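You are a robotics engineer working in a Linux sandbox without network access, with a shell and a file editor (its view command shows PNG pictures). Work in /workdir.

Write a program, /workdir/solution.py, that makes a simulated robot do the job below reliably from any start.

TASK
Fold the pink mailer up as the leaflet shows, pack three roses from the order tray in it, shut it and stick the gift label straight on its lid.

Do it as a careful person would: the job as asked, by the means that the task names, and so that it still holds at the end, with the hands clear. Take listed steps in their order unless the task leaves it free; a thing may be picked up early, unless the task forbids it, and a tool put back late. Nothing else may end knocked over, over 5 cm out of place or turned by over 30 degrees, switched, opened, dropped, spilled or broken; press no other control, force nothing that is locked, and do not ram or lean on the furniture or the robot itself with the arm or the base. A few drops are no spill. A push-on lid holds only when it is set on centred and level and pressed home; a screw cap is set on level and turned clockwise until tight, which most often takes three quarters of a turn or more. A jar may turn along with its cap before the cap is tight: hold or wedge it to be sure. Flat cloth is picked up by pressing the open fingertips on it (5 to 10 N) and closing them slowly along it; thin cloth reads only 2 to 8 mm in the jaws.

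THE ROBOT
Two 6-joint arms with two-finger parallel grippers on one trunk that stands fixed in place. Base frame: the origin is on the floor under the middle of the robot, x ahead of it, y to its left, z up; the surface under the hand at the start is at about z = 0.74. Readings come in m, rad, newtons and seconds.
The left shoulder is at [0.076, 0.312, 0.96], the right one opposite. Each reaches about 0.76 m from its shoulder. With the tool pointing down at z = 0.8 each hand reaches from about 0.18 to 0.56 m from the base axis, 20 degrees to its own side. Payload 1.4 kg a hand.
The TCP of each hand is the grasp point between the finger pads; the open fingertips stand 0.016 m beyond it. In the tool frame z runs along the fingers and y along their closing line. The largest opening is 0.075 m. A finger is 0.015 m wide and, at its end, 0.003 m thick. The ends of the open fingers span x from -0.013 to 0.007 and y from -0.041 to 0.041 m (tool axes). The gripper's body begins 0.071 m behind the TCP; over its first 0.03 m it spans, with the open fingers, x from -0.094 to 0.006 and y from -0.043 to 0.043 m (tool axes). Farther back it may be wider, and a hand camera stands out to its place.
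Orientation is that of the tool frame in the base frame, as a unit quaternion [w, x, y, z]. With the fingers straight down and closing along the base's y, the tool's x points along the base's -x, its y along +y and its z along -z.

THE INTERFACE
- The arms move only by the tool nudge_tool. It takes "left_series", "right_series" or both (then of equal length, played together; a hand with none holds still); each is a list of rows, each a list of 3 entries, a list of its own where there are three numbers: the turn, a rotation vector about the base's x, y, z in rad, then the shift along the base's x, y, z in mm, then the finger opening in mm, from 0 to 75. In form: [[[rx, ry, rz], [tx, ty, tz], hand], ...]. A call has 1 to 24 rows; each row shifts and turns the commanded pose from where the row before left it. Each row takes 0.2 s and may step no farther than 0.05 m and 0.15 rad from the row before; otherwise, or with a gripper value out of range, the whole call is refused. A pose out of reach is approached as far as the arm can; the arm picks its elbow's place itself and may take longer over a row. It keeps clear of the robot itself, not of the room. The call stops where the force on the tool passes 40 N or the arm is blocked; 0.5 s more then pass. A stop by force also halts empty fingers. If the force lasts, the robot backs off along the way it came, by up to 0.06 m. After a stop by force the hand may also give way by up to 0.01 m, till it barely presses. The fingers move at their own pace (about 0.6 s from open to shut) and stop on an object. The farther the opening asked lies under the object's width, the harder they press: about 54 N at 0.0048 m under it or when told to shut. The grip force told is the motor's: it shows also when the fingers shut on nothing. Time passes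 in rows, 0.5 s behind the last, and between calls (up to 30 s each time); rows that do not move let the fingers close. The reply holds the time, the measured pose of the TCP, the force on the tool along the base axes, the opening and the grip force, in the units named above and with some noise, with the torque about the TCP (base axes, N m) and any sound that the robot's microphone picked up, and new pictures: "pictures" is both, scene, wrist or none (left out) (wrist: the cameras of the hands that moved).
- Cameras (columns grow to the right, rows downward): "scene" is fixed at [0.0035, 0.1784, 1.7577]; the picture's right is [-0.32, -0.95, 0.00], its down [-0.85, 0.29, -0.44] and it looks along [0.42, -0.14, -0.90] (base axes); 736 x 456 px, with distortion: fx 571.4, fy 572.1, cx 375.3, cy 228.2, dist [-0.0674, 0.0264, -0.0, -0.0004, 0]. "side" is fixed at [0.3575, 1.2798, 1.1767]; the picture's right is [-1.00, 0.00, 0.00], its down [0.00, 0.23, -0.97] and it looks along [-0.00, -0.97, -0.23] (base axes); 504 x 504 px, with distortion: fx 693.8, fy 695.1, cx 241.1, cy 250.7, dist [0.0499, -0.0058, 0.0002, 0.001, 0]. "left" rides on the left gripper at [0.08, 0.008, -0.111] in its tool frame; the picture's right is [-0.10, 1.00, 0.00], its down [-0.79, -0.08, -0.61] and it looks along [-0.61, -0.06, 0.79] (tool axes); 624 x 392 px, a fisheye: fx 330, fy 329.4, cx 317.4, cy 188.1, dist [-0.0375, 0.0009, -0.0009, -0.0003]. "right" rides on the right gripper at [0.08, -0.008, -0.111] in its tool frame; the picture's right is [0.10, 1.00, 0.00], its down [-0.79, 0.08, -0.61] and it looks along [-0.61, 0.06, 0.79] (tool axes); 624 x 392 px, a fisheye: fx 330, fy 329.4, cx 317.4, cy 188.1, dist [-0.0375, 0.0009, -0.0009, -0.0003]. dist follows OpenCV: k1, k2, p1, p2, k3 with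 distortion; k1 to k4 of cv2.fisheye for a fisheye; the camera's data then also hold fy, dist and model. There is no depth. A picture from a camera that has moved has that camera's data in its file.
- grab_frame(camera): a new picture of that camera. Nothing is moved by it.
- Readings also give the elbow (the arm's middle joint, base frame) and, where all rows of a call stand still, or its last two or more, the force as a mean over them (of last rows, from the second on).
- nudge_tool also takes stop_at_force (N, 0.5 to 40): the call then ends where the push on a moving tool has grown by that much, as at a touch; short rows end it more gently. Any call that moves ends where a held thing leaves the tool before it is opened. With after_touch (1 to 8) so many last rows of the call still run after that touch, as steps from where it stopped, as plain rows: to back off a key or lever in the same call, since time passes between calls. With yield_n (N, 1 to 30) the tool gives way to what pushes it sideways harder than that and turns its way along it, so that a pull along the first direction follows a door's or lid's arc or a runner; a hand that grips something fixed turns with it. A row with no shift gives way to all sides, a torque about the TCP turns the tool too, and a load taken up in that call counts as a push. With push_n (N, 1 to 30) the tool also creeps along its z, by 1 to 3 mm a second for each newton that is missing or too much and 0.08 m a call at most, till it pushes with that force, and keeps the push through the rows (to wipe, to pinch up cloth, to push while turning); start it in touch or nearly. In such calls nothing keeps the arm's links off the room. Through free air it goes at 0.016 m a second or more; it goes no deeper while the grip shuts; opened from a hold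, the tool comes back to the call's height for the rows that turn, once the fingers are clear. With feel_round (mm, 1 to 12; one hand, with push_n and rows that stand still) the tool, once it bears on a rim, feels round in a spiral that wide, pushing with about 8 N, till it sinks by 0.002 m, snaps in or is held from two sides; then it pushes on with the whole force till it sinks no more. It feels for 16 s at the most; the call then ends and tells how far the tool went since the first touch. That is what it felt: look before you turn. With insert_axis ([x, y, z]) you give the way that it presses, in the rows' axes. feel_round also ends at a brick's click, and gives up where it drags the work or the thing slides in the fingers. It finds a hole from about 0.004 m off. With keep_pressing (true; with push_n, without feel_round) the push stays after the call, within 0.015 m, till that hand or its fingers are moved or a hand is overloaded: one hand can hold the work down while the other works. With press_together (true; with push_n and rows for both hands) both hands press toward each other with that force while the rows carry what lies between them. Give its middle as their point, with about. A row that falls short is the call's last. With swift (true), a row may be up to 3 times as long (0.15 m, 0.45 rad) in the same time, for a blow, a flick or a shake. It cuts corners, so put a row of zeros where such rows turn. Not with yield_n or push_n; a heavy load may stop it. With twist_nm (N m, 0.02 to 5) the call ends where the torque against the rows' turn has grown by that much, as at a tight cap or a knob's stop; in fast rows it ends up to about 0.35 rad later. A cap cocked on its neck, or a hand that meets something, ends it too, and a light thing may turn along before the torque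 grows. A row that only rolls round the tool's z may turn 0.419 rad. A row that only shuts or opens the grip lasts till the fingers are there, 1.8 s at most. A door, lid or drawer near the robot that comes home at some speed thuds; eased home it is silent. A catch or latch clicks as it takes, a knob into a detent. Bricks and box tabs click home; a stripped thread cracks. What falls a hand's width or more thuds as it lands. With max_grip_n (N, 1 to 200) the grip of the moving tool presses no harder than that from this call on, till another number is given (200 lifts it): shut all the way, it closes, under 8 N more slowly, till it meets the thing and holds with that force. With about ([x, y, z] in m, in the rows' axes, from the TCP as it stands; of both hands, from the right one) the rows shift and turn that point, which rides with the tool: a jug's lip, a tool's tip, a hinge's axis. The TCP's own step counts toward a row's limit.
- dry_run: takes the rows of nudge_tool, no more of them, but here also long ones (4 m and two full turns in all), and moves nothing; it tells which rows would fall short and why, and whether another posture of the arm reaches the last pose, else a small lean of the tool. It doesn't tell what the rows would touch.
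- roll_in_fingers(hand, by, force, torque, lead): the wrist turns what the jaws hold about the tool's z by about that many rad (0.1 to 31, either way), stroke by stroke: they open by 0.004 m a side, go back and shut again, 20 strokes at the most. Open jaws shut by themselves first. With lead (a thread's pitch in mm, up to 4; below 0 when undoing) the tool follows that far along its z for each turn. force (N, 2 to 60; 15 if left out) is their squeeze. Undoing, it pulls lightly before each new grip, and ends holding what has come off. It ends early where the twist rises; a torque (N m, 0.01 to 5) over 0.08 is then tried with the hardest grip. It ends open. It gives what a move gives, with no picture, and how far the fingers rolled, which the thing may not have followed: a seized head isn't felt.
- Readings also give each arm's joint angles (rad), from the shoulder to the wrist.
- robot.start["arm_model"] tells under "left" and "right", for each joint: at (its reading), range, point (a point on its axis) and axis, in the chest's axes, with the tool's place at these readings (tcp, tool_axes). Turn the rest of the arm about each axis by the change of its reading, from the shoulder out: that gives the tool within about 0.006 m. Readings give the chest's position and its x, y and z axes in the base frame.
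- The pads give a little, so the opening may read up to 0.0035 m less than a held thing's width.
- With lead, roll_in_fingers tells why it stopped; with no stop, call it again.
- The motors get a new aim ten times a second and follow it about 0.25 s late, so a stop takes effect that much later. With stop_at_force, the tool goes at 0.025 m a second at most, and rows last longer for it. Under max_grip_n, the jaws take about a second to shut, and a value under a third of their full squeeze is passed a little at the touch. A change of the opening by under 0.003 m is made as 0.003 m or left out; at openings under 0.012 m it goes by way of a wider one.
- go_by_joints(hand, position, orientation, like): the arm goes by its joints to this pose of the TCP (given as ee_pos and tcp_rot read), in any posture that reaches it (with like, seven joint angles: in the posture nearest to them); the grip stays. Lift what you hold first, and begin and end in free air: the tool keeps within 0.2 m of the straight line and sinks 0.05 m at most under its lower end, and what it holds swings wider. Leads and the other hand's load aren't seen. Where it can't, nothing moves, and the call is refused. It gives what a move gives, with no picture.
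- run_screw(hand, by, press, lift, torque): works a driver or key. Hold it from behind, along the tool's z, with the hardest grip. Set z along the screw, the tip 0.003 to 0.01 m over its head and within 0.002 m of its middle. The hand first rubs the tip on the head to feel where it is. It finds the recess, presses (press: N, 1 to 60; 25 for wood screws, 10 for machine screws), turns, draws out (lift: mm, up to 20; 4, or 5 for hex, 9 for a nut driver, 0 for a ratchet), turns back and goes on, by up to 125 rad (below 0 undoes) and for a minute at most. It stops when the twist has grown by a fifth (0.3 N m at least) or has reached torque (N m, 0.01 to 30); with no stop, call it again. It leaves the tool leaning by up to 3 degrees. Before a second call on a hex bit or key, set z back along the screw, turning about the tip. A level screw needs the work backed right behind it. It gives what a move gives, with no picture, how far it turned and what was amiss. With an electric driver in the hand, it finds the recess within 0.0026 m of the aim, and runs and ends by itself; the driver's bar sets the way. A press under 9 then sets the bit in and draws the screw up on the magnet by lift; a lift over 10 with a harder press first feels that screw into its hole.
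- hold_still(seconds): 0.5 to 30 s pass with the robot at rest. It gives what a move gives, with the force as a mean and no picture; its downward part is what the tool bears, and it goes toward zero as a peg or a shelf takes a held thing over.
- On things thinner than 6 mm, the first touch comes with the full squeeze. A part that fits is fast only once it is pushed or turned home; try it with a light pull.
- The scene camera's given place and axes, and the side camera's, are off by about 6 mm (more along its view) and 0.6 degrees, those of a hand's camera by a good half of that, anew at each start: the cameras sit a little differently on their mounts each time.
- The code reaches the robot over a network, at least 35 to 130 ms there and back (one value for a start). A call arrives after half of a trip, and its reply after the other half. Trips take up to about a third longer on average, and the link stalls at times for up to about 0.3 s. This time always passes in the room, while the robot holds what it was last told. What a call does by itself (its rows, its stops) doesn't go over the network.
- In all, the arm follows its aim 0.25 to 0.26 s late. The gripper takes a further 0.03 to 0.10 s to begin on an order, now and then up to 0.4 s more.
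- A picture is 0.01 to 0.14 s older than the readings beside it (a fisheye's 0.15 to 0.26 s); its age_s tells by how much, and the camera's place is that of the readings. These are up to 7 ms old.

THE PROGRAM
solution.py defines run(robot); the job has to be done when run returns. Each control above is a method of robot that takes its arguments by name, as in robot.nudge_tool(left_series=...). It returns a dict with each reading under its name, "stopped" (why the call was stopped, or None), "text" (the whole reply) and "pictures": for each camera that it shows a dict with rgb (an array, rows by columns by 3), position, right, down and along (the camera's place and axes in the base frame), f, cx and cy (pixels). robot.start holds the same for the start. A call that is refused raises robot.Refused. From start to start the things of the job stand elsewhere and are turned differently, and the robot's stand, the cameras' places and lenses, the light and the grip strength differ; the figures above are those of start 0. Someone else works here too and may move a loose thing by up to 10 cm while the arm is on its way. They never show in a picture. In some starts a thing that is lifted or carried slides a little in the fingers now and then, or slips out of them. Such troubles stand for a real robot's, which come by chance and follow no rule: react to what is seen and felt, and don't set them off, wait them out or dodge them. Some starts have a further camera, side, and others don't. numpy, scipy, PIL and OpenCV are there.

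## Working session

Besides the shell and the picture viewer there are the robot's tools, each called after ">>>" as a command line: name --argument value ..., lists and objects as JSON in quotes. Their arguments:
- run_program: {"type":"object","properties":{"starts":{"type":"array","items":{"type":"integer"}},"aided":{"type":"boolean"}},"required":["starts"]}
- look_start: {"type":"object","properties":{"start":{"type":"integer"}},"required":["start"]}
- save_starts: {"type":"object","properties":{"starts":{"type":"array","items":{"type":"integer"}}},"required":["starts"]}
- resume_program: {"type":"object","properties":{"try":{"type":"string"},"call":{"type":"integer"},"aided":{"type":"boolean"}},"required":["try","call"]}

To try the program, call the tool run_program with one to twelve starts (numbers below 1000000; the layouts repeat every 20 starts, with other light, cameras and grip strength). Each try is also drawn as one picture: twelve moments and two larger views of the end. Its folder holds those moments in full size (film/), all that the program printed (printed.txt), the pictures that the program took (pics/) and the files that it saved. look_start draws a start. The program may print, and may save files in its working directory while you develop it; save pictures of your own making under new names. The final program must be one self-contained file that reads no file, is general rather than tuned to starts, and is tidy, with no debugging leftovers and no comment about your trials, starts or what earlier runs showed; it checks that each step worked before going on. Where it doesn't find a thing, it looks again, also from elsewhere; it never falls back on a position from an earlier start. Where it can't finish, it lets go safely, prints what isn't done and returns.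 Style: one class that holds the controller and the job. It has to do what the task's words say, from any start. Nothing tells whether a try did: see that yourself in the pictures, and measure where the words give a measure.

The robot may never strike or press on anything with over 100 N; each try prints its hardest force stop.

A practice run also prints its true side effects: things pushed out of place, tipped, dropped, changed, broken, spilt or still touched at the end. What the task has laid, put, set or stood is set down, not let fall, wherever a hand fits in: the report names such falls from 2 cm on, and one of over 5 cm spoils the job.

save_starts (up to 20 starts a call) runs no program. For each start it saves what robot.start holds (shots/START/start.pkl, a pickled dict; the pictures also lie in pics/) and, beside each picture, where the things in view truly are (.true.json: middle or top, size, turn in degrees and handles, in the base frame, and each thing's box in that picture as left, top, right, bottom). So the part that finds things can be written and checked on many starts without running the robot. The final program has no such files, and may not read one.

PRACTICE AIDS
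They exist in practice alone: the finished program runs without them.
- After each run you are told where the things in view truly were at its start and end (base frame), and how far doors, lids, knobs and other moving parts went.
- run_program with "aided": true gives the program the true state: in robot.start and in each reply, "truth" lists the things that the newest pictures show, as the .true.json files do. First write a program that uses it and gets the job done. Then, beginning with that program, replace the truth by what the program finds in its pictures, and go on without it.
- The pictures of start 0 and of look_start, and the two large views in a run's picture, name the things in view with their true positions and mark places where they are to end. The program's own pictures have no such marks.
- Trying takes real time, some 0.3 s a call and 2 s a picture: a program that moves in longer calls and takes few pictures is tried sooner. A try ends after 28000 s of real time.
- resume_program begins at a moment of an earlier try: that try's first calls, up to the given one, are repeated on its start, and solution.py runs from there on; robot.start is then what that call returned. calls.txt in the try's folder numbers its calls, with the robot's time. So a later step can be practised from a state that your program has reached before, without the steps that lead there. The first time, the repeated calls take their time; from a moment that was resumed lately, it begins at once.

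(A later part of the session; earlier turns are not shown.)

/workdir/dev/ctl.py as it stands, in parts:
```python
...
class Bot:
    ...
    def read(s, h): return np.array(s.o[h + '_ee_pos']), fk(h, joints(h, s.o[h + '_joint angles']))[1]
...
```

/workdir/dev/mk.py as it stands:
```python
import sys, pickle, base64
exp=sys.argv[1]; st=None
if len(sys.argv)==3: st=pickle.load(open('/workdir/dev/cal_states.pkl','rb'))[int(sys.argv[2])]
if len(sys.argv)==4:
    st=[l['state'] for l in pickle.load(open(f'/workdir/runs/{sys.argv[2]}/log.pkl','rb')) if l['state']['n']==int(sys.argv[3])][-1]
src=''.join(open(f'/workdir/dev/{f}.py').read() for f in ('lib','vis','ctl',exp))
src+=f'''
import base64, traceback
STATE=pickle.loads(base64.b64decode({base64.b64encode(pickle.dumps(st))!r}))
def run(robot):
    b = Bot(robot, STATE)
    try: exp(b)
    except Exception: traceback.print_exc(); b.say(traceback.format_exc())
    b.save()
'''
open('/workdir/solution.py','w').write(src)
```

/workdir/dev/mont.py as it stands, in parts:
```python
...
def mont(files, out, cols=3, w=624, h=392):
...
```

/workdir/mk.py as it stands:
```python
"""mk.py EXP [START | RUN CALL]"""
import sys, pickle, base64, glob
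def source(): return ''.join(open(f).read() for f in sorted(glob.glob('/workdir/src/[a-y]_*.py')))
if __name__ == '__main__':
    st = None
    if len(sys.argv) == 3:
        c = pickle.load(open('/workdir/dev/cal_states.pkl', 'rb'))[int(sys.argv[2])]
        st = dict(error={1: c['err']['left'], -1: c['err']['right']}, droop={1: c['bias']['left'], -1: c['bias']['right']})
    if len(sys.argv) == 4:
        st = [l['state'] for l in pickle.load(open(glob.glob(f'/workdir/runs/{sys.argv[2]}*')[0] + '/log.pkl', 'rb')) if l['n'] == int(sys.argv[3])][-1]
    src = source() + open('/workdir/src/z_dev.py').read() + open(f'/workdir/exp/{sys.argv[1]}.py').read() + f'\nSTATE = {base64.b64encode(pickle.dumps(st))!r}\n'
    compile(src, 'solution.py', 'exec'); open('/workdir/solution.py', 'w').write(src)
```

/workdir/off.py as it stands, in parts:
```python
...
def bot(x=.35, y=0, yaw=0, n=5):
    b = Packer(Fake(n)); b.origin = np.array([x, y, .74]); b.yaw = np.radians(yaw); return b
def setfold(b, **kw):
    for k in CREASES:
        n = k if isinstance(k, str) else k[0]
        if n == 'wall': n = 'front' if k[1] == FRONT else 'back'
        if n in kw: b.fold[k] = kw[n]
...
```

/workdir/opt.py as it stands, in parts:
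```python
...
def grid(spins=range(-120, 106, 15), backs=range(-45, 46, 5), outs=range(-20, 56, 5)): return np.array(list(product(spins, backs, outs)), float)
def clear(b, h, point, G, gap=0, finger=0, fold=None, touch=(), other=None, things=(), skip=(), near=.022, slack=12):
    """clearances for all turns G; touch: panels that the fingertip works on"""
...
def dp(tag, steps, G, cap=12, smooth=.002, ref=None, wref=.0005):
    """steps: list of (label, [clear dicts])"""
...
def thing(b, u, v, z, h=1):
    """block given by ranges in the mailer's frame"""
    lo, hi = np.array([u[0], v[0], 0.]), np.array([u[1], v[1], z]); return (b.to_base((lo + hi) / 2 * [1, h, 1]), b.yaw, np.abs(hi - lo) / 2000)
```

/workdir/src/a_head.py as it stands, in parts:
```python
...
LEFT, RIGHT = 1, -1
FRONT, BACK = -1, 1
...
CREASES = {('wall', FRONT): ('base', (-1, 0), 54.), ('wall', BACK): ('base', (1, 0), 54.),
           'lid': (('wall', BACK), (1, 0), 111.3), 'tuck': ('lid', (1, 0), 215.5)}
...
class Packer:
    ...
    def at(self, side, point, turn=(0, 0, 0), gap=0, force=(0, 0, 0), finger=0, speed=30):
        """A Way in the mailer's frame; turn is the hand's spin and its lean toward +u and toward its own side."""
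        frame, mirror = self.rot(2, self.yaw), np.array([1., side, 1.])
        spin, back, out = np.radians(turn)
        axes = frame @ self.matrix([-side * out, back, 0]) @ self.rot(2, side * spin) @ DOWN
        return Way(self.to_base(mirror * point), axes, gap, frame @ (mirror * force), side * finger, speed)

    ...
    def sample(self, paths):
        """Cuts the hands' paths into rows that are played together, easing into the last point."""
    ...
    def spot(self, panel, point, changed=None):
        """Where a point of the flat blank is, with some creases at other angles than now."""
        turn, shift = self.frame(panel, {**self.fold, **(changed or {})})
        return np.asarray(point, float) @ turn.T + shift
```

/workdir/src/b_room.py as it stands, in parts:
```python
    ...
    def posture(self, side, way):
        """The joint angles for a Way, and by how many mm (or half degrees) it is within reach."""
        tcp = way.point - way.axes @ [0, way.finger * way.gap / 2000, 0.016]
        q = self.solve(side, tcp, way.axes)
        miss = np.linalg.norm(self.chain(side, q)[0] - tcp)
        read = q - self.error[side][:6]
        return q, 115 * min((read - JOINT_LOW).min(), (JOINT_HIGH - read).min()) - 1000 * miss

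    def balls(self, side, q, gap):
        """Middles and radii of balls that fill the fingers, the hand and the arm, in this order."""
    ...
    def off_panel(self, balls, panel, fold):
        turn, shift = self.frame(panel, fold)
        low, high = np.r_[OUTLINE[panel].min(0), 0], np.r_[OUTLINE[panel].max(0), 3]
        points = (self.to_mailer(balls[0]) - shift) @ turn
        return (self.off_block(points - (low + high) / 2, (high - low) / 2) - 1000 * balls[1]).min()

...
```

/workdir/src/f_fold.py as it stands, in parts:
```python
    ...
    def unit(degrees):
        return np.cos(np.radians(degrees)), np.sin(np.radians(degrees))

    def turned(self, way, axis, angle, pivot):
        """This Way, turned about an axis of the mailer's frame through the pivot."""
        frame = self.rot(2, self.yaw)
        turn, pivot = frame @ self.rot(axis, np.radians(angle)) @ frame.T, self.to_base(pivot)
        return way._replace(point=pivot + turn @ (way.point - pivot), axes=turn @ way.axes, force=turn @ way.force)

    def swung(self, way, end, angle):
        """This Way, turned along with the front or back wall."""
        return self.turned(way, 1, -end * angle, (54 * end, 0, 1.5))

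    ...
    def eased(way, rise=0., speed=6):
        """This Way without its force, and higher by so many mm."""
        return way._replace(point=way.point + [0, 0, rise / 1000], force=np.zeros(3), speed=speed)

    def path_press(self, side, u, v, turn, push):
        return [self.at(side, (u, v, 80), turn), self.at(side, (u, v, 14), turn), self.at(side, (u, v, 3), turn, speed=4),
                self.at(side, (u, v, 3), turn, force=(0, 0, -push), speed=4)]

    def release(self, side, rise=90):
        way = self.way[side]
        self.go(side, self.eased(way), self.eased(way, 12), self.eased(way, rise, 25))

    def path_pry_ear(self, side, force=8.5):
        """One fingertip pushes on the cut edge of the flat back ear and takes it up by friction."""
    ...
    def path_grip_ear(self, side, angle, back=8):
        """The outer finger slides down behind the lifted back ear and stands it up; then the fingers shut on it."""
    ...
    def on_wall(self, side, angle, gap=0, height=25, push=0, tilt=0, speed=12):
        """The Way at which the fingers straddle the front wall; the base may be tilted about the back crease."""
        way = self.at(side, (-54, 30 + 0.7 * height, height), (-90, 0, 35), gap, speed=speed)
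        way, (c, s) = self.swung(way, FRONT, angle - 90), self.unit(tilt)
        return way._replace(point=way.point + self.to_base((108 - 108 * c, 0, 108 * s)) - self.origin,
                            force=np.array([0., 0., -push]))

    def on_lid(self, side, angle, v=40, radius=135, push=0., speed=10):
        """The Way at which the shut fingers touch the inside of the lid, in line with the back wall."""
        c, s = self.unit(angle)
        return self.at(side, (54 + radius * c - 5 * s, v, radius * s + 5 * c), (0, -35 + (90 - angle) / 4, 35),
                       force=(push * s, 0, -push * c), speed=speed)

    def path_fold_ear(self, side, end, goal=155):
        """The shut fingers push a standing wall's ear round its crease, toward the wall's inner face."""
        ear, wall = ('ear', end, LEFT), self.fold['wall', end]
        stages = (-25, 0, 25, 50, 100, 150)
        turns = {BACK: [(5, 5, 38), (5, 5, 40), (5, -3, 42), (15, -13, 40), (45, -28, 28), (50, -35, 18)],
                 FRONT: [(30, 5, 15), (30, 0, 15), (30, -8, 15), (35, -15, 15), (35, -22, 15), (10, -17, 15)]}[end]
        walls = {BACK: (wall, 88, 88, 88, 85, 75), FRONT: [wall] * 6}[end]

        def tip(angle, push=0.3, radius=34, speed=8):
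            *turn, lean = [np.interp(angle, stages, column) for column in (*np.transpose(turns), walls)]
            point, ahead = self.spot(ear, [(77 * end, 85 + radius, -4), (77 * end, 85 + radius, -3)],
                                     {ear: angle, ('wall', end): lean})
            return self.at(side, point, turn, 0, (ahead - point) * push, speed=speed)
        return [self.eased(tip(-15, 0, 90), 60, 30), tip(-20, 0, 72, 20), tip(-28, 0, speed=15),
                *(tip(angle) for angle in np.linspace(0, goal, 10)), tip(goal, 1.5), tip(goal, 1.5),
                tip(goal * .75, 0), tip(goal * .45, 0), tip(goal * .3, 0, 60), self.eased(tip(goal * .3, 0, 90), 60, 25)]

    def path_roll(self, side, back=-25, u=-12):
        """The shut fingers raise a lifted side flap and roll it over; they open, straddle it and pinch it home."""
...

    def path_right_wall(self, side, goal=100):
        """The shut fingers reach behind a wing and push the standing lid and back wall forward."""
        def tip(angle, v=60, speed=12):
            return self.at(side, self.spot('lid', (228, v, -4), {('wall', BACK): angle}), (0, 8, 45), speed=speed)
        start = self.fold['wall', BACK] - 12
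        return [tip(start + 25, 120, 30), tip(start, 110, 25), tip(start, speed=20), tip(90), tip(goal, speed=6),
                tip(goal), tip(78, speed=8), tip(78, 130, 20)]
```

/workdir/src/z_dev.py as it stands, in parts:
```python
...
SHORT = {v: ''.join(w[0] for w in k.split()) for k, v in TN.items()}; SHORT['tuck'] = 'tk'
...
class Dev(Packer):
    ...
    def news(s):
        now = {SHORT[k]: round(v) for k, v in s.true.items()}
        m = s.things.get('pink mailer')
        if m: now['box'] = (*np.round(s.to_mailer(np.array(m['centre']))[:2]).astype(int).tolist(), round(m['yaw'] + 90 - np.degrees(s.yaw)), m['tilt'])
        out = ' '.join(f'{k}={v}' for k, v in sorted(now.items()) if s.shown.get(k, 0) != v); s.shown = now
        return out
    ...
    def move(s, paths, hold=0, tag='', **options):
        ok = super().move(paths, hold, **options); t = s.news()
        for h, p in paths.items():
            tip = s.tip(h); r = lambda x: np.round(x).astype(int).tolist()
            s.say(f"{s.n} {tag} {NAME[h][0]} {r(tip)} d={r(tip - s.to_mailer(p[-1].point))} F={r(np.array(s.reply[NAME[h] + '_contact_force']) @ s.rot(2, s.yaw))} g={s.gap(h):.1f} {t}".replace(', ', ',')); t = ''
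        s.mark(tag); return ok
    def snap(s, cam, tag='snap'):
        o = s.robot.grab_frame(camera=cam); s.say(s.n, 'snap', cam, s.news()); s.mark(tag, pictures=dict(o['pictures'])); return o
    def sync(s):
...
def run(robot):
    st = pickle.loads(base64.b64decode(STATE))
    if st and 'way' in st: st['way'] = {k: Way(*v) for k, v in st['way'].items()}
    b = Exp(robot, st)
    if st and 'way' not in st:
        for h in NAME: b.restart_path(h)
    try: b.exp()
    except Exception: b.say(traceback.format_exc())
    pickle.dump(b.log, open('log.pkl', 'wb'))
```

>>> resume_program --try "035_start5" --call 45 --aided true

```text
start 5: the program ran to its end; ended at 174 s after 22 calls; force stops 0; side effects: gift mailer front is still touched; gift mailer left inner is still touched; picture: runs/039_start5/film.png
truly, at the start (base frame, m): pink mailer middle [0.375, -0.074, 0.741], turned -93.0 degrees; rose middle [0.431, 0.299, 0.769], turned -173.0 degrees; pink mailer inside top [0.379, -0.075, 0.743], turned -93.0 degrees; rose middle [0.396, 0.232, 0.769], turned 117.0 degrees; rose middle [0.507, 0.288, 0.769], turned -103.0 degrees; gift label middle [0.42, -0.405, 0.815], turned -66.0 degrees; pink mailer front wall middle [0.293, -0.07, 0.741], turned to -0.0 degrees (shut 90.0, open 0.0); pink mailer right front ear middle [0.288, -0.178, 0.741], turned to -0.0 degrees (shut 90.0, open 0.0); pink mailer right outer wall middle [0.369, -0.191, 0.741], turned to 0.0 degrees (shut 90.0, open 0.0); pink mailer right wall top middle [0.367, -0.223, 0.741], turned to -0.0 degrees (shut 90.0, open 0.0); pink mailer right inner wall middle [0.365, -0.254, 0.741], turned to -0.0 degrees (shut 90.0, open 0.0); pink mailer back wall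 middle [0.458, -0.079, 0.741], turned to -0.0 degrees (shut 90.0, open 0.0); pink mailer right back ear middle [0.45, -0.187, 0.741], turned to 0.0 degrees (shut 90.0, open 0.0); pink mailer left front ear middle [0.3, 0.038, 0.741], turned to -0.0 degrees (shut 90.0, open 0.0); pink mailer left outer wall middle [0.381, 0.043, 0.741], turned to 0.0 degrees (shut 90.0, open 0.0); pink mailer left wall top middle [0.383, 0.074, 0.741], turned to -0.0 degrees (shut 90.0, open 0.0)
truly, at the end (base frame, m): pink mailer middle [0.387, -0.079, 0.741], turned -93.0 degrees; rose middle [0.431, 0.299, 0.769], turned -173.0 degrees; pink mailer inside top [0.391, -0.079, 0.743], turned -93.0 degrees; rose middle [0.396, 0.232, 0.769], turned 117.0 degrees; rose middle [0.507, 0.288, 0.769], turned -103.0 degrees; gift label middle [0.42, -0.405, 0.815], turned -66.0 degrees; pink mailer left outer wall middle [0.392, 0.01, 0.77], turned to 88.7 degrees (shut 90.0, open 0.0); pink mailer left front ear middle [0.36, 0.008, 0.77], turned to 89.3 degrees (shut 90.0, open 0.0); pink mailer left inner wall middle [0.391, -0.009, 0.78], turned to 100.2 degrees (shut 90.0, open 0.0); pink mailer left wall top middle [0.392, 0.008, 0.801], turned to 48.2 degrees (shut 90.0, open 0.0); pink mailer right front ear middle [0.327, -0.184, 0.769], turned to 0.0 degrees (shut 90.0, open 0.0); pink mailer left back ear middle [0.429, 0.005, 0.773], turned to 89.1 degrees (shut 90.0, open 0.0); pink mailer front wall middle [0.332, -0.076, 0.77], turned to 87.1 degrees (shut 90.0, open 0.0); pink mailer right outer wall middle [0.382, -0.195, 0.742], turned to 0.8 degrees (shut 90.0, open 0.0); pink mailer right wall top middle [0.38, -0.227, 0.742], turned to 1.3 degrees (shut 90.0,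 open 0.0); pink mailer left lid wing middle [0.465, 0.014, 0.85], turned to 21.3 degrees (shut 90.0, open 0.0)
truly, parts that move: pink mailer front wall turns from 90 (shut) to 0 (open) degrees: -0 at the start, -0.1 to 92.7 on the way, 87.1 at the end; pink mailer right front ear turns from 90 (shut) to 0 (open) degrees: -0 at the start, -0 to -0 on the way, 0 at the end; pink mailer right outer wall turns from 90 (shut) to 0 (open) degrees: 0 at the start, 0 to 2.7 on the way, 0.8 at the end; pink mailer right wall top turns from 90 (shut) to 0 (open) degrees: -0 at the start, -0 to 4.4 on the way, 1.3 at the end; pink mailer right inner wall turns from 90 (shut) to 0 (open) degrees: -0 at the start, -0 to 1.3 on the way, 1.3 at the end; pink mailer back wall turns from 90 (shut) to 0 (open) degrees: -0 at the start, -0 to 76.7 on the way, 76.7 at the end; pink mailer right back ear turns from 90 (shut) to 0 (open) degrees: 0 at the start, -0.7 to 0 on the way, -0.3 at the end; pink mailer left front ear turns from 90 (shut) to 0 (open) degrees: -0 at the start, -0 to 166.1 on the way, 89.3 at the end
```

```bash
cd /workdir && ./lg
```

```text
/workdir/runs/039_start5
46 more l [55,55,29] d=[5,3,3] F=[-5,2,2] g=0.0 bw=57 lbe=160
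47 ear out l [-11,145,136] d=[1,0,-1] F=[-1,-2,-3] g=0.0 bw=63 l=2 lbe=88
49 ear160 l [-32,57,25] d=[2,0,1] F=[-1,4,0] g=0.0 lfe=166
50 ear out l [8,150,132] d=[1,0,-2] F=[-1,0,-2] g=0.0 fw=91 lfe=86
52 nudge l [27,64,165] d=[1,4,-8] F=[5,0,-1] g=0.0 box=(19,-1,-2,3) bw=75 fw=88 l=-1 llw=21 row=2
53  l [91,129,165] d=[-1,-1,-6] F=[7,-2,0] g=0.0 box=(19,-1,-2,2)
54  l [-19,222,67] d=[-7,0,-3] F=[3,1,-1] g=0.0 box=(0,0,0,2)
55 tilt r [-56,-53,30] d=[12,-4,0] F=[2,1,7] g=2.0 box=(-3,-1,1,7) fw=87 row=3 rwt=4
56 under l [-14,198,12] d=[-2,-5,2] F=[-3,1,2] g=0.0 
57 level l [-14,197,14] d=[-2,-5,2] F=[1,1,-4] g=0.0 box=(-3,0,1,1) liw=5 low=11 lwt=6 row=1 rwt=1
57 level r [-57,-50,22] d=[12,-5,-3] F=[0,-2,8] g=2.0 
59 roll10 l [-12,78,100] d=[0,3,-1] F=[-3,4,1] g=0.0 box=(-3,-1,0,0) lbe=90 lfe=90 liw=8 low=90 lwt=9
60 roll14 l [-15,42,66] d=[-3,-4,-1] F=[-3,3,2] g=56.4 l=0 lbe=97 liw=22 lwt=63
61 roll15 l [-15,48,41] d=[-3,-2,-4] F=[-1,2,4] g=56.6 lbe=96 liw=67 lwt=60
62 a l [-12,59,35] d=[-2,-5,-3] F=[-3,0,2] g=56.8 box=(0,0,0,0) lbe=89 lfe=89 liw=83 low=88 lwt=57
63 b l [-13,64,29] d=[-3,-9,1] F=[0,-5,7] g=56.8 l=1 liw=98 low=89 lwt=53
64 c l [-13,65,26] d=[-3,-14,6] F=[-1,-6,9] g=57.0 liw=105 lwt=50
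65 d l [-13,66,20] d=[-3,-15,6] F=[-2,-10,10] g=57.1 bw=77 l=-2 liw=109
66 off l [-11,58,24] d=[-1,-7,4] F=[-3,4,2] g=56.4 l=-1 liw=100 lwt=48
67 snap side l=0
```

```bash
cd /workdir && cat > exp/x8.py <<'EOF'
class Exp(Dev):
    def exp(s):
        s.sync(); h = LEFT; o = RIGHT; W = ('wall', BACK); K = ('ear', BACK, h)
        def go(h, *P, **k):
            if not s.go(h, *P, pictures='wrist', **k): raise RuntimeError
        go(h, s.at(h, (60, 180, 150)))
        go(o, *s.path_press(o, 25, 15, (0, -20, 30), 20))
        P = s.path_pry_ear(h); go(h, *P[:2]); go(h, *P[2:-2], tag='pry'); go(h, *P[-2:], tag='free')
        P = s.path_grip_ear(h, s.true[K]); go(h, *P, hold=3, tag='grip'); g = s.eased(P[-1], speed=12)
        go(h, *[s.swung(g, BACK, a) for a in range(7, 57, 7)], tag='raise')
        g = s.swung(g, BACK, 27); go(h, g, g._replace(gap=40, point=g.point + [0, .015 * h, 0]), s.eased(g._replace(gap=40, point=g.point + [-.02, .03 * h, 0]), 60, 15), tag='off')
EOF
python3 - <<'EOF'
p='/workdir/mk.py'; t=open(p).read()
t=t.replace("""        c = pickle.load(open('/workdir/dev/cal_states.pkl', 'rb'))[int(sys.argv[2])]
        st = dict(error={1: c['err']['left'], -1: c['err']['right']}, droop={1: c['bias']['left'], -1: c['bias']['right']})
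""","""        st = {'by': [(pickle.load(open(f'/workdir/shots/{n}/start.pkl', 'rb'))['left_ee_pos'], dict(error={1: c['err']['left'], -1: c['err']['right']}, droop={1: c['bias']['left'], -1: c['bias']['right']})) for n, c in pickle.load(open('/workdir/dev/cal_states.pkl', 'rb')).items()]}
""")
open(p,'w').write(t)
p='/workdir/src/z_dev.py'; t=open(p).read()
t=t.replace("    if st and 'way' in st: st['way']","    if st and 'by' in st: st = min(st['by'], key=lambda x: np.linalg.norm(np.subtract(x[0], robot.start['left_ee_pos'])))[1]\n    if st and 'way' in st: st['way']")
open(p,'w').write(t)
EOF
python3 mk.py x8 5
```

```text
(no output)
```

>>> run_program --starts '[15,17]' --aided true

```text
start 15: the program ran to its end; ended at 6 s after 2 calls; force stops 0; side effects: gift mailer is still touched; picture: runs/040_start15/film.png
truly, at the start (base frame, m): pink mailer middle [0.311, -0.086, 0.741], turned -92.0 degrees; rose middle [0.402, 0.22, 0.769], turned 173.0 degrees; pink mailer inside top [0.315, -0.086, 0.743], turned -92.0 degrees; rose middle [0.405, 0.296, 0.769], turned 103.0 degrees; rose middle [0.334, 0.323, 0.769], turned 33.0 degrees; gift label middle [0.405, -0.322, 0.815], turned -101.0 degrees; pink mailer back wall middle [0.394, -0.089, 0.741], turned to -0.0 degrees (shut 90.0, open 0.0); pink mailer front wall middle [0.229, -0.084, 0.741], turned to -0.0 degrees (shut 90.0, open 0.0); pink mailer right outer wall middle [0.308, -0.203, 0.741], turned to 0.0 degrees (shut 90.0, open 0.0); pink mailer right back ear middle [0.389, -0.197, 0.741], turned to 0.0 degrees (shut 90.0, open 0.0); pink mailer right front ear middle [0.227, -0.192, 0.741], turned to -0.0 degrees (shut 90.0, open 0.0); pink mailer right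 wall top middle [0.307, -0.235, 0.741], turned to -0.0 degrees (shut 90.0, open 0.0); pink mailer left inner wall middle [0.317, 0.094, 0.741], turned to -0.0 degrees (shut 90.0, open 0.0); pink mailer left outer wall middle [0.315, 0.031, 0.741], turned to 0.0 degrees (shut 90.0, open 0.0); pink mailer left wall top middle [0.316, 0.063, 0.741], turned to -0.0 degrees (shut 90.0, open 0.0); pink mailer right inner wall middle [0.306, -0.266, 0.741], turned to -0.0 degrees (shut 90.0, open 0.0)
truly, at the end (base frame, m): pink mailer middle [0.314, -0.083, 0.741], turned -92.0 degrees; rose middle [0.402, 0.22, 0.769], turned 173.0 degrees; pink mailer inside top [0.318, -0.083, 0.743], turned -92.0 degrees; rose middle [0.405, 0.296, 0.769], turned 103.0 degrees; rose middle [0.334, 0.323, 0.769], turned 33.0 degrees; gift label middle [0.405, -0.322, 0.815], turned -101.0 degrees; pink mailer back wall middle [0.396, -0.086, 0.742], turned to 0.0 degrees (shut 90.0, open 0.0); pink mailer right outer wall middle [0.31, -0.2, 0.742], turned to 0.0 degrees (shut 90.0, open 0.0); pink mailer front wall middle [0.232, -0.08, 0.742], turned to 0.0 degrees (shut 90.0, open 0.0); pink mailer right back ear middle [0.391, -0.194, 0.742], turned to 0.0 degrees (shut 90.0, open 0.0); pink mailer right wall top middle [0.309, -0.232, 0.742], turned to -0.0 degrees (shut 90.0, open 0.0); pink mailer right front ear middle [0.229, -0.189, 0.742], turned to 0.0 degrees (shut 90.0, open 0.0); pink mailer left outer wall middle [0.318, 0.034, 0.742], turned to 0.0 degrees (shut 90.0, open 0.0); pink mailer left back ear middle [0.398, 0.023, 0.742], turned to 0.0 degrees (shut 90.0, open 0.0); pink mailer lid middle [0.477, -0.088, 0.742], turned to 0.0 degrees (shut 90.0, open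 0.0); pink mailer right inner wall middle [0.308, -0.263, 0.742], turned to -0.0 degrees (shut 90.0, open 0.0)
truly, parts that move: pink mailer back wall turns from 90 (shut) to 0 (open) degrees: -0 at the start, -0 to -0 on the way, 0 at the end; pink mailer front wall turns from 90 (shut) to 0 (open) degrees: -0 at the start, -0 to -0 on the way, 0 at the end; pink mailer right outer wall turns from 90 (shut) to 0 (open) degrees: 0 at the start, 0 to 0 on the way, 0 at the end; pink mailer right back ear turns from 90 (shut) to 0 (open) degrees: 0 at the start, 0 to 0 on the way, 0 at the end; pink mailer right front ear turns from 90 (shut) to 0 (open) degrees: -0 at the start, -0 to -0 on the way, 0 at the end; pink mailer right wall top turns from 90 (shut) to 0 (open) degrees: -0 at the start, -0 to -0 on the way, -0 at the end; pink mailer left inner wall turns from 90 (shut) to 0 (open) degrees: -0 at the start, -0 to -0 on the way, -0 at the end; pink mailer left outer wall turns from 90 (shut) to 0 (open) degrees: 0 at the start, 0 to 0 on the way, 0 at the end

start 17: the program ran to its end; ended at 31 s after 10 calls; force stops 0; side effects: gift mailer is still touched; picture: runs/040_start17/film.png
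truly, at the start (base frame, m): pink mailer middle [0.417, 0.001, 0.741], turned -61.0 degrees; rose middle [0.578, 0.388, 0.769], turned 84.0 degrees; pink mailer inside top [0.421, 0.003, 0.743], turned -61.0 degrees; rose middle [0.521, 0.438, 0.769], turned 14.0 degrees; rose middle [0.55, 0.317, 0.769], turned 154.0 degrees; gift label middle [0.474, -0.327, 0.815], turned -88.0 degrees; label feeder middle [0.52, -0.326, 0.777], turned -88.0 degrees; pink mailer right front ear middle [0.4, -0.134, 0.741], turned to -0.0 degrees (shut 90.0, open 0.0); pink mailer right inner wall middle [0.506, -0.156, 0.741], turned to -0.0 degrees (shut 90.0, open 0.0); pink mailer right wall top middle [0.49, -0.129, 0.741], turned to -0.0 degrees (shut 90.0, open 0.0); order tray middle [0.557, 0.383, 0.746], turned -166.0 degrees; pink mailer left inner wall middle [0.328, 0.158, 0.741], turned to -0.0 degrees (shut 90.0, open 0.0); pink mailer right outer wall middle [0.475, -0.101, 0.741], turned to 0.0 degrees (shut 90.0, open 0.0); pink mailer front wall middle [0.346, -0.04, 0.741], turned to -0.0 degrees (shut 90.0, open 0.0)
truly, at the end (base frame, m): pink mailer middle [0.419, 0.0, 0.741], turned -61.0 degrees; rose middle [0.578, 0.388, 0.769], turned 84.0 degrees; pink mailer inside top [0.422, 0.002, 0.743], turned -61.0 degrees; rose middle [0.521, 0.438, 0.769], turned 14.0 degrees; rose middle [0.55, 0.317, 0.769], turned 154.0 degrees; gift label middle [0.474, -0.327, 0.815], turned -88.0 degrees; pink mailer back wall middle [0.489, 0.039, 0.752], turned to 20.8 degrees (shut 90.0, open 0.0); pink mailer left back ear middle [0.434, 0.125, 0.766], turned to 42.1 degrees (shut 90.0, open 0.0); pink mailer right outer wall middle [0.475, -0.103, 0.742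], turned to 0.0 degrees (shut 90.0, open 0.0); pink mailer right back ear middle [0.541, -0.057, 0.751], turned to 0.1 degrees (shut 90.0, open 0.0); pink mailer front wall middle [0.347, -0.04, 0.742], turned to 0.1 degrees (shut 90.0, open 0.0); pink mailer left outer wall middle [0.362, 0.102, 0.742], turned to 0.0 degrees (shut 90.0, open 0.0); pink mailer left wall top middle [0.347, 0.13, 0.742], turned to -0.0 degrees (shut 90.0, open 0.0); pink mailer right wall top middle [0.491, -0.13, 0.742], turned to -0.0 degrees (shut 90.0, open 0.0); pink mailer left lid wing middle [0.509, 0.161, 0.781], turned to 0.0 degrees (shut 90.0, open 0.0); pink mailer right front ear middle [0.4, -0.134, 0.742], turned to 0.0 degrees (shut 90.0, open 0.0)
truly, parts that move: pink mailer right front ear turns from 90 (shut) to 0 (open) degrees: -0 at the start, -0 to -0 on the way, 0 at the end; pink mailer right inner wall turns from 90 (shut) to 0 (open) degrees: -0 at the start, -0 to -0 on the way, -0 at the end; pink mailer right wall top turns from 90 (shut) to 0 (open) degrees: -0 at the start, -0 to -0 on the way, -0 at the end; pink mailer left inner wall turns from 90 (shut) to 0 (open) degrees: -0 at the start, -0 to -0 on the way, -0 at the end; pink mailer right outer wall turns from 90 (shut) to 0 (open) degrees: 0 at the start, 0 to 0 on the way, 0 at the end; pink mailer front wall turns from 90 (shut) to 0 (open) degrees: -0 at the start, -0 to 0.1 on the way, 0.1 at the end; pink mailer left wall top turns from 90 (shut) to 0 (open) degrees: -0 at the start, -0 to -0 on the way, -0 at the end; pink mailer left back ear turns from 90 (shut) to 0 (open) degrees: 0 at the start, 0 to 65.1 on the way, 42.1 at the end
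```

```bash
cd /workdir && cat > lg <<'EOF'
#!/bin/bash
for r in $(ls /workdir/runs | tail -${1:-1}); do echo $r; cut -c1-330 /workdir/runs/$r/log.txt | tail -${T:-999}; done
EOF
./lg 2
```

```text
040_start15
1  l [60,180,150] d=[0,0,0] F=[-5,2,0] g=0.0 box=(0,0,0,0)
   !! ["right hand out of reach, approached as far as the arm can: row 15 (row 15: the arm would meet the robot's body; short by 0.007 m and 0.017 rad)"]
2  r [19,-15,2] d=[-6,0,-1] F=[-1,-1,15] g=0.0 box=(3,3,0,0)
Traceback (most recent call last):
  File "solution.py", line 579, in run
    try: b.exp()
         ~~~~~^^
  File "solution.py", line 588, in exp
    go(o, *s.path_press(o, 25, 15, (0, -20, 30), 20))
    ~~^^^^^^^^^^^^^^^^^^^^^^^^^^^^^^^^^^^^^^^^^^^^^^^
  File "solution.py", line 586, in go
    if not s.go(h, *P, pictures='wrist', **k): raise RuntimeError
                                               ^^^^^^^^^^^^^^^^^^
RuntimeError

040_start17
1  l [60,179,148] d=[0,-1,-2] F=[-3,3,-1] g=0.0 box=(0,0,-1,0)
3  r [21,-16,4] d=[-4,-1,1] F=[-1,-1,24] g=0.0 
4  l [74,144,13] d=[-3,2,1] F=[1,0,2] g=49.9 
6 pry l [76,118,35] d=[-1,3,-4] F=[-2,8,2] g=50.2 lbe=46
7 free l [77,142,31] d=[0,0,-4] F=[3,-3,-1] g=49.9 l=1 lbe=19
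8 grip l [78,95,27] d=[6,1,7] F=[4,0,1] g=2.3 box=(1,-2,-1,0) lbe=64
9 raise l [47,95,33] d=[-3,1,7] F=[-5,6,12] g=2.3 bw=56 lbe=65
10 off l [60,126,86] d=[1,-4,1] F=[2,-4,0] g=39.7 bw=21 lbe=42
```

```bash
cd /workdir && ls runs/039_start5/pics | head -20; R=039 H=4 C=2 S=0.9 ./mo left 15
```

```text
067_left.json
067_left.png
069_left.json
069_left.png
070_left.json
070_left.png
072_left.json
072_left.png
073_left.json
073_left.png
075_left.json
075_left.png
076_left.json
076_left.png
078_left.json
078_left.png
079_left.json
079_left.png
080_left.json
080_left.png
```

View /workdir/tmp/a.png

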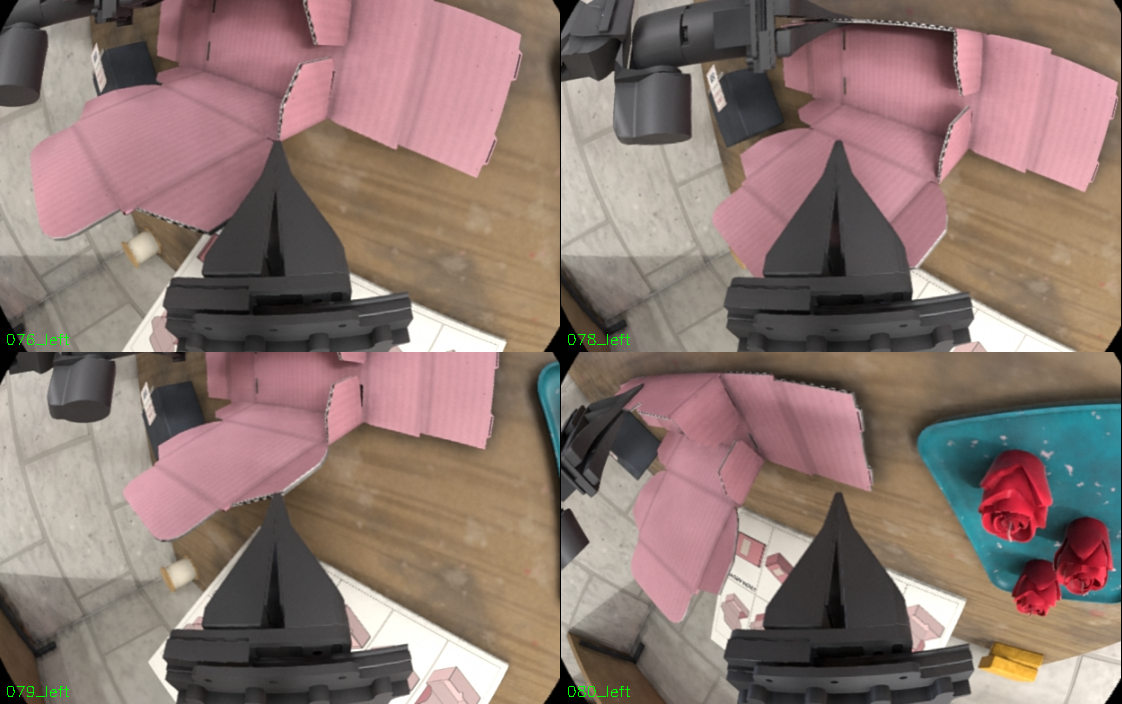

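```bash
cd /workdir && sed -n 48,54p runs/039_start5/calls.txt | cut -c1-200; ls runs/039_start5/ runs/039_start5/film; cat > tmp/t.py <<'EOF'
import cv2, sys
sys.path.insert(0, 'dev'); from mont import mont
import glob
f = sorted(glob.glob('runs/039_start5/pics/*left.png'))
mont(f[3:7], 'tmp/a.png', 2, 560, 352)
EOF
./py tmp/t.py
```

```text
48 129.0 s nudge_tool
49 132.4 s nudge_tool
50 136.6 s nudge_tool
51 142.0 s nudge_tool
52 144.4 s nudge_tool
53 148.0 s nudge_tool
54 150.4 s nudge_tool
runs/039_start5/:
calls.txt
film
film.png
log.pkl
log.txt
pics
printed.txt
solution.py

runs/039_start5/film:
00_90s.png
01_95s.png
02_104s.png
03_110s.png
04_117s.png
05_124s.png
06_132s.png
07_142s.png
08_150s.png
09_161s.png
10_170s.png
11_174s.png
```

View /workdir/tmp/a.png

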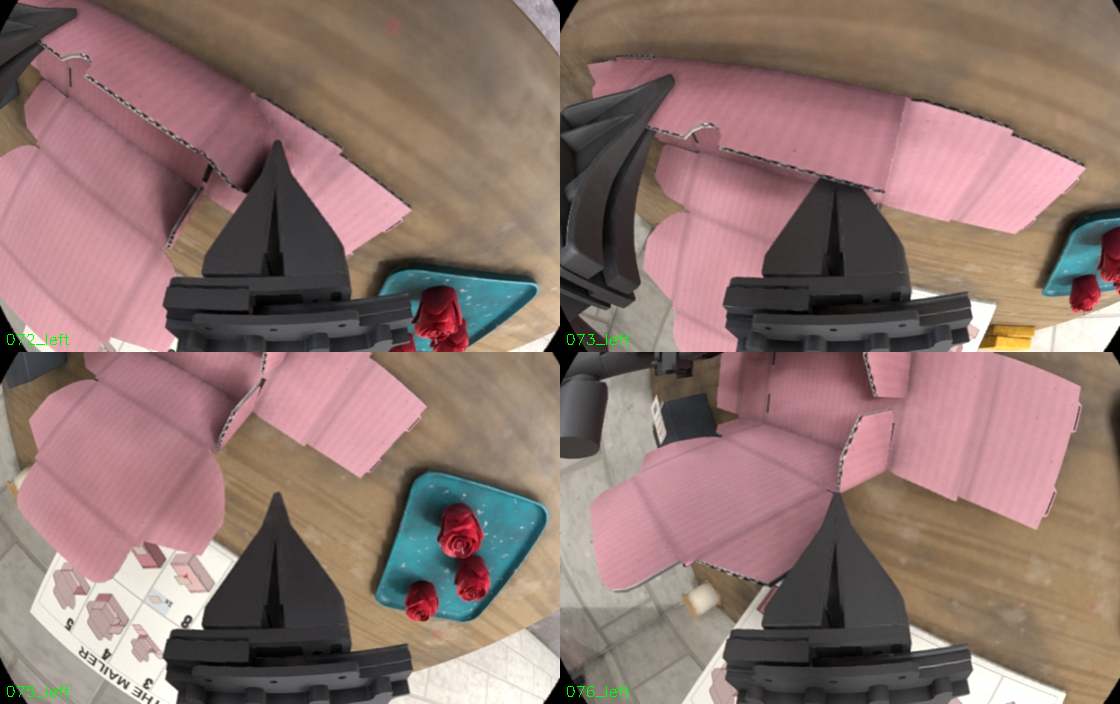

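```bash
cd /workdir && python3 - <<'EOF'
p='/workdir/src/f_fold.py'; t=open(p).read()
a=t.index('    def path_right_wall')
t=t[:a]+'''    def path_right_wall(self, side, goal=102):
        """The shut fingers reach behind the tuck and push the standing lid and back wall forward."""
        def tip(angle, v=45, speed=12):
            return self.at(side, self.spot('lid', (232, v, -4), {('wall', BACK): angle}), (60, 5, 40), speed=speed)
        start = self.fold['wall', BACK] - 14
        return [self.eased(tip(start, 170), 40, 30), self.eased(tip(start), 15, 20), tip(85), tip(goal, speed=6),
                tip(goal), tip(72, speed=8), self.eased(tip(72, 170), 20, 25)]

    def aside(self, side):
        """A hand's waiting place, clear of the mailer however it is folded."""
        return self.at(side, (10, 205, 180), (10, 0, 25))
'''
t=t.replace("""            point, ahead = self.spot(ear, [(77 * end, 85 + radius, -4), (77 * end, 85 + radius, -3)],
                                     {ear: angle, ('wall', end): lean})
""","""            point, ahead = self.spot(ear, [(74 * end, 85 + radius, -4), (74 * end, 85 + radius, -3)],
                                     {ear: angle, ('wall', end): lean})
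            point[2] = ahead[2] = np.interp(angle, (70, 140), (24, 16))
""").replace("(wall, 88, 88, 88, 85, 75)","(wall, 86, 88, 88, 85, 78)").replace("goal=155","goal=162")
open(p,'w').write(t)
p='/workdir/src/z_dev.py'; t=open(p).read()
t=t.replace("""        ok = super().move(paths, hold, **options); t = s.news()
""","""        if not tag:
            low = {}; fold = {**s.fold, **s.true}
            for st in s.sample(paths):
                for h, w in st.items():
                    B = s.balls(h, s.posture(h, w)[0], w.gap)
                    for k in CREASES: low[SHORT[k]] = min(low.get(SHORT[k], 99), round(s.off_panel(B, k, fold)))
            tag = 'near(' + ' '.join(f'{k}:{v}' for k, v in low.items() if v < 10) + ')'
        ok = super().move(paths, hold, **options); t = s.news()
""")
open(p,'w').write(t)
EOF
cat > exp/x11.py <<'EOF'
class Exp(Dev):
    def exp(s):
        h = LEFT; o = RIGHT; W = ('wall', BACK)
        def go(h, *P, **k):
            if not s.go(h, *P, pictures='wrist', **k): raise RuntimeError
        s.sync()
        for end in (BACK, FRONT):
            P = s.path_fold_ear(h, end)
            go(h, s.aside(h), *P[:3]); go(h, *P[3:15], hold=8, tag='ear'); go(h, *P[15:], s.aside(h), tag='ear out')
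        s.sync(); P = s.path_right_wall(h); go(h, *P[:2]); go(h, *P[2:5], tag='nudge'); go(h, *P[5:], s.aside(h), tag='away')
        s.sync(); hold = s.way[o]; P = s.path_roll(h)
        go(h, P[0])
        go(o, s.turned(hold._replace(force=hold.force * .3, speed=4), 0, 7 * h, (0, 88 * o, 0)), tag='tilt')
        go(h, *P[1:3], tag='under')
        s.move({h: [P[3]], o: [hold._replace(speed=4)]}, pictures='wrist', tag='level')
        for a, b in ((4, 10), (10, 14), (14, 15)):
            go(h, *P[a:b], tag='roll%d' % b)
        s.sync()
        def w(v, z, out, f): return s.at(h, (-10, v, z), (0, -23, out), 56, (0, *f), -1, 4)
        go(h, w(64, 38, -2, (2, -3)), tag='a'); go(h, w(73, 28, -4, (3, -4)), tag='b'); go(h, w(79, 20, -5, (4, -5)), tag='c'); go(h, w(81, 14, -5, (7, -7)), tag='d')
        go(h, w(76, 20, -5, (0, 0)), w(65, 20, -5, (0, 0)), tag='off')
        s.snap('side')
EOF
python3 mk.py x11 033 37
```

```text
(no output)
```

>>> resume_program --try "033_start5" --call 37 --aided true

```text
start 5: the program ran to its end; ended at 177 s after 26 calls; force stops 0; side effects: gift mailer front is still touched; gift mailer left inner is still touched; picture: runs/041_start5/film.png
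truly, at the start (base frame, m): pink mailer middle [0.375, -0.074, 0.741], turned -93.0 degrees; rose middle [0.431, 0.299, 0.769], turned -173.0 degrees; pink mailer inside top [0.379, -0.075, 0.743], turned -93.0 degrees; rose middle [0.396, 0.232, 0.769], turned 117.0 degrees; rose middle [0.507, 0.288, 0.769], turned -103.0 degrees; gift label middle [0.42, -0.405, 0.815], turned -66.0 degrees; pink mailer front wall middle [0.293, -0.07, 0.741], turned to -0.0 degrees (shut 90.0, open 0.0); pink mailer right front ear middle [0.288, -0.178, 0.741], turned to -0.0 degrees (shut 90.0, open 0.0); pink mailer right outer wall middle [0.369, -0.191, 0.741], turned to 0.0 degrees (shut 90.0, open 0.0); pink mailer right wall top middle [0.367, -0.223, 0.741], turned to -0.0 degrees (shut 90.0, open 0.0); pink mailer right inner wall middle [0.365, -0.254, 0.741], turned to -0.0 degrees (shut 90.0, open 0.0); pink mailer back wall middle [0.458, -0.079, 0.741], turned to -0.0 degrees (shut 90.0, open 0.0); pink mailer right back ear middle [0.45, -0.187, 0.741], turned to 0.0 degrees (shut 90.0, open 0.0); pink mailer left front ear middle [0.3, 0.038, 0.741], turned to -0.0 degrees (shut 90.0, open 0.0); pink mailer left outer wall middle [0.381, 0.043, 0.741], turned to 0.0 degrees (shut 90.0, open 0.0); pink mailer left wall top middle [0.383, 0.074, 0.741], turned to -0.0 degrees (shut 90.0, open 0.0)
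truly, at the end (base frame, m): pink mailer middle [0.374, -0.073, 0.741], turned -92.0 degrees; rose middle [0.431, 0.299, 0.769], turned -173.0 degrees; pink mailer inside top [0.378, -0.073, 0.743], turned -92.0 degrees; rose middle [0.396, 0.232, 0.769], turned 117.0 degrees; rose middle [0.507, 0.288, 0.769], turned -103.0 degrees; gift label middle [0.42, -0.405, 0.815], turned -66.0 degrees; pink mailer left inner wall middle [0.377, -0.005, 0.78], turned to 94.4 degrees (shut 90.0, open 0.0); pink mailer left outer wall middle [0.378, 0.016, 0.77], turned to 88.1 degrees (shut 90.0, open 0.0); pink mailer left front ear middle [0.347, 0.013, 0.769], turned to 90.0 degrees (shut 90.0, open 0.0); pink mailer left wall top middle [0.377, 0.014, 0.801], turned to 51.8 degrees (shut 90.0, open 0.0); pink mailer left back ear middle [0.414, 0.011, 0.773], turned to 89.0 degrees (shut 90.0, open 0.0); pink mailer right front ear middle [0.316, -0.179, 0.769], turned to 0.0 degrees (shut 90.0, open 0.0); pink mailer front wall middle [0.32, -0.071, 0.77], turned to 90.1 degrees (shut 90.0, open 0.0); pink mailer right outer wall middle [0.369, -0.19, 0.742], turned to 0.6 degrees (shut 90.0, open 0.0); pink mailer back wall middle [0.434, -0.076, 0.77], turned to 78.4 degrees (shut 90.0, open 0.0); pink mailer right wall top middle [0.368, -0.222, 0.742], turned to 1.2 degrees (shut 90.0, open 0.0)
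truly, parts that move: pink mailer front wall turns from 90 (shut) to 0 (open) degrees: -0 at the start, -0.1 to 90.8 on the way, 90.1 at the end; pink mailer right front ear turns from 90 (shut) to 0 (open) degrees: -0 at the start, -0 to -0 on the way, 0 at the end; pink mailer right outer wall turns from 90 (shut) to 0 (open) degrees: 0 at the start, 0 to 2.7 on the way, 0.6 at the end; pink mailer right wall top turns from 90 (shut) to 0 (open) degrees: -0 at the start, -0 to 2.6 on the way, 1.2 at the end; pink mailer right inner wall turns from 90 (shut) to 0 (open) degrees: -0 at the start, -0 to 1.3 on the way, 1.2 at the end; pink mailer back wall turns from 90 (shut) to 0 (open) degrees: -0 at the start, -0 to 92.6 on the way, 78.4 at the end; pink mailer right back ear turns from 90 (shut) to 0 (open) degrees: 0 at the start, -0.3 to 0 on the way, -0.2 at the end; pink mailer left front ear turns from 90 (shut) to 0 (open) degrees: -0 at the start, -0 to 165.5 on the way, 90 at the end
```

```bash
cd /workdir && ./lg
```

```text
041_start5
38 near(lbe:1 llw:6) l [78,114,23] d=[-2,2,-1] F=[5,0,-1] g=0.0 box=(0,0,0,0) lbe=-7
40 ear l [34,50,15] d=[-9,-4,-1] F=[-5,2,1] g=0.0 bw=42 lbe=137
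41 ear out l [11,203,179] d=[1,-2,-1] F=[-4,0,-1] g=0.0 bw=59 l=0 lbe=76
42 near(lfe:-6) l [-78,118,25] d=[-3,5,1] F=[-3,4,4] g=0.0 lfe=2
44 ear l [-29,57,20] d=[9,3,4] F=[0,4,2] g=0.0 lfe=166
45 ear out l [11,204,178] d=[1,-1,-2] F=[-5,0,-1] g=0.0 fw=91 lfe=93
46 near(l:6 tk:-2) l [131,62,80] d=[-52,17,-59] F=[-5,2,0] g=0.0 bw=68 llw=1
47 nudge l [40,49,174] d=[18,4,-3] F=[8,1,0] g=0.0 box=(-2,1,2,0) bw=93 l=4 tk=1
49 away l [7,205,178] d=[-3,0,-2] F=[6,0,1] g=0.0 bw=81 l=2
50 near() l [-22,224,66] d=[-10,2,-4] F=[1,-1,2] g=0.0 box=(0,0,0,0)
51 tilt r [-49,-54,29] d=[0,-5,-2] F=[1,2,5] g=2.0 box=(5,-5,-2,5) fw=90 row=3 rwt=2
52 under l [-14,199,10] d=[-2,-4,0] F=[0,1,2] g=0.0 box=(5,-6,-2,5) rwt=3
53 level l [-13,199,13] d=[-1,-3,1] F=[0,2,-4] g=0.0 box=(5,-6,-2,0) bw=80 fw=91 liw=4 low=8 lwt=5 row=1 rwt=1
53 level r [-48,-53,22] d=[1,-7,-3] F=[-3,-5,9] g=2.2 
55 roll10 l [-13,75,99] d=[-1,1,-2] F=[-3,4,0] g=0.0 bw=77 l=0 lbe=90 liw=6 low=90 lwt=8
56 roll14 l [-15,39,68] d=[-3,-7,1] F=[-2,3,3] g=55.6 lbe=96 liw=20 lwt=63
57 roll15 l [-15,49,41] d=[-3,-1,-4] F=[-1,3,4] g=55.6 l=1 lbe=91 liw=66 low=88 lwt=65
58 a l [-21,62,34] d=[-11,-2,-4] F=[-3,0,3] g=55.8 box=(0,0,0,0) lbe=89 liw=83 lwt=62
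59 b l [-21,67,26] d=[-11,-6,-2] F=[-2,-3,6] g=55.9 box=(0,1,0,0) liw=99 low=89 lwt=57
60 c l [-20,70,19] d=[-10,-9,-1] F=[-1,-5,7] g=55.9 box=(0,3,0,0) bw=79 fw=90 l=-2 lfe=92 liw=106 lwt=55
61 d l [-21,76,10] d=[-11,-5,-4] F=[-1,-8,9] g=56.3 box=(0,8,1,0) bw=80 lfe=91 liw=112
62 off l [-9,61,22] d=[1,-4,2] F=[-2,4,1] g=55.6 bw=78 lfe=90 liw=94 low=88 lwt=52
63 snap side l=0 llw=0
```

```bash
cd /workdir && cat > tmp/t.py <<'EOF'
from opt import *
B = [bot(.37, -.08, 3), bot(.37, .04, -3)]; h = RIGHT
G = grid(range(-105, 106, 15), range(-40, 46, 5), range(-10, 66, 5))
def st(b, w):
    setfold(b, front=90, back=w)
    for k in (('ear', BACK, 1), ('ear', FRONT, 1), ('outer', 1), ('top', 1), ('inner', 1)): b.fold[k] = 90
for tag, p, touch, w in (('wall', (62, -40, 48), [('wall', BACK), 'lid'], 88), ('wall0', (62, 0, 48), [('wall', BACK), 'lid'], 88), ('wall start', (85, -40, 45), [], 68), ('ridge25', (25, -84, 63), [('top', 1), ('inner', 1), ('outer', 1)], 88), ('inner', (20, -77, 15), [('inner', 1)], 88)):
    ds = []
    for b in B:
        st(b, w); ds.append(clear(b, h, p, G, touch=touch, other=b.at(LEFT, (-20, 85, 15), (0, -22, 0), 9), near=.007, things=[thing(b, (-30, 300), (215, 400), 75, h), thing(b, (200, 300), (-300, 300), 100)]))
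    dp(tag, [(p, ds)], G, ref=(0, 0, 0)); dp(tag, [(p, ds)], G, cap=20, ref=(90, 0, 45))
EOF
./py tmp/t.py
```

```text
wall
   (62, -40, 48) [0, 0, 45] 8 {wall+:11, lid:8}
wall
   (62, -40, 48) [0, 0, 45] 8 {wall+:11, lid:8, tuck:13, wing-:14}
wall0
   (62, 0, 48) [-75, 25, 45] 12 {}
wall0
   (62, 0, 48) [-75, 25, 45] 12 {reach:12, wall+:14, lid:12, wing-:13}
wall start
   (85, -40, 45) [15, 15, 45] -2 {thing1:-2, wall+:5, lid:-1, tuck:5}
wall start
   (85, -40, 45) [15, 15, 45] -2 {thing1:-2, wall+:5, lid:-1, tuck:5, wing-:14}
ridge25
   (25, -84, 63) [60, -40, 60] -6 {reach:5, apart:-5, wall-:7, wall+:-3, lid:-6, ear++:6, ear--:10}
ridge25
   (25, -84, 63) [60, -40, 60] -6 {reach:5, table:17, apart:-5, wall-:7, wall+:-3, lid:-6, ear++:6, top+:15, inner+:15, ear--:10}
inner
   (20, -77, 15) [45, -40, 45] 2 {apart:5, wall-:3, wall+:2, lid:2, ear++:3, outer+:7, ear--:3}
inner
   (20, -77, 15) [45, -40, 45] 2 {table:14, apart:5, wall-:3, wall+:2, lid:2, ear-+:17, ear++:3, outer+:7, inner+:17, ear--:3}
```

```bash
cd /workdir && cat > exp/x9.py <<'EOF'
class Exp(Dev):
    def exp(s):
        h = RIGHT; o = LEFT; W = ('wall', BACK)
        def go(h, *P, **k):
            if not s.go(h, *P, pictures='wrist', **k): raise RuntimeError
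        def tip(a, r, n, t, speed=6):
            c, sn = s.unit(a)
            return s.at(h, (54 + r * c + 3 * sn, 25, 3 + r * sn), (0, 0, 25), 0, n * np.array([-sn, 0, c]) - t * np.array([c, 0, sn]), speed=speed)
        for a, n in ((156, 14), (162, 16), (168, 19), (172, 23)): go(h, tip(a, 54, n, 0), hold=2, tag='press')
        go(h, tip(a, 54, n, 0), hold=20, tag='press'); s.snap('side')
        go(h, tip(150, 54, 4, 0), tip(135, 56, 1, 0), tip(110, 75, 0, -1, 12), s.at(h, (60, 40, 120), (0, 0, 45), speed=15), s.at(h, (85, 60, 170), (0, 0, 45)), s.at(h, (85, 160, 170), (0, 0, 45)), s.aside(h), tag='back'); s.snap('side')
        s.release(o, 120); go(o, s.at(o, (0, 230, 220))); s.sync(); w = s.true[W]
        go(h, s.on_lid(h, w + 25, 160, 170, speed=25), s.on_lid(h, w + 25, speed=25))
        for a in (80, 65, 50, 35, 25): go(h, s.on_lid(h, a, push=.3), tag='tip%d' % a)
        h, o = o, h; t = s.things['pink mailer']['tilt']
        go(o, s.at(o, (150, 100, 220), (-30, -10, 35)), s.on_wall(o, t, 60, 110, tilt=t, speed=30), s.on_wall(o, t, 60, 80, tilt=t, speed=25), s.on_wall(o, t, 60, tilt=t), tag='straddle')
        go(o, s.on_wall(o, t, tilt=t), hold=4, tag='grip')
        go(o, *[s.on_wall(o, t + (90 - t) * x, push=3 + 7 * (x == 1), tilt=t * (1 - x)) for x in np.linspace(.1, 1, 10)], tag='down')
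EOF
python3 mk.py x9 029 20
```

```text
(no output)
```

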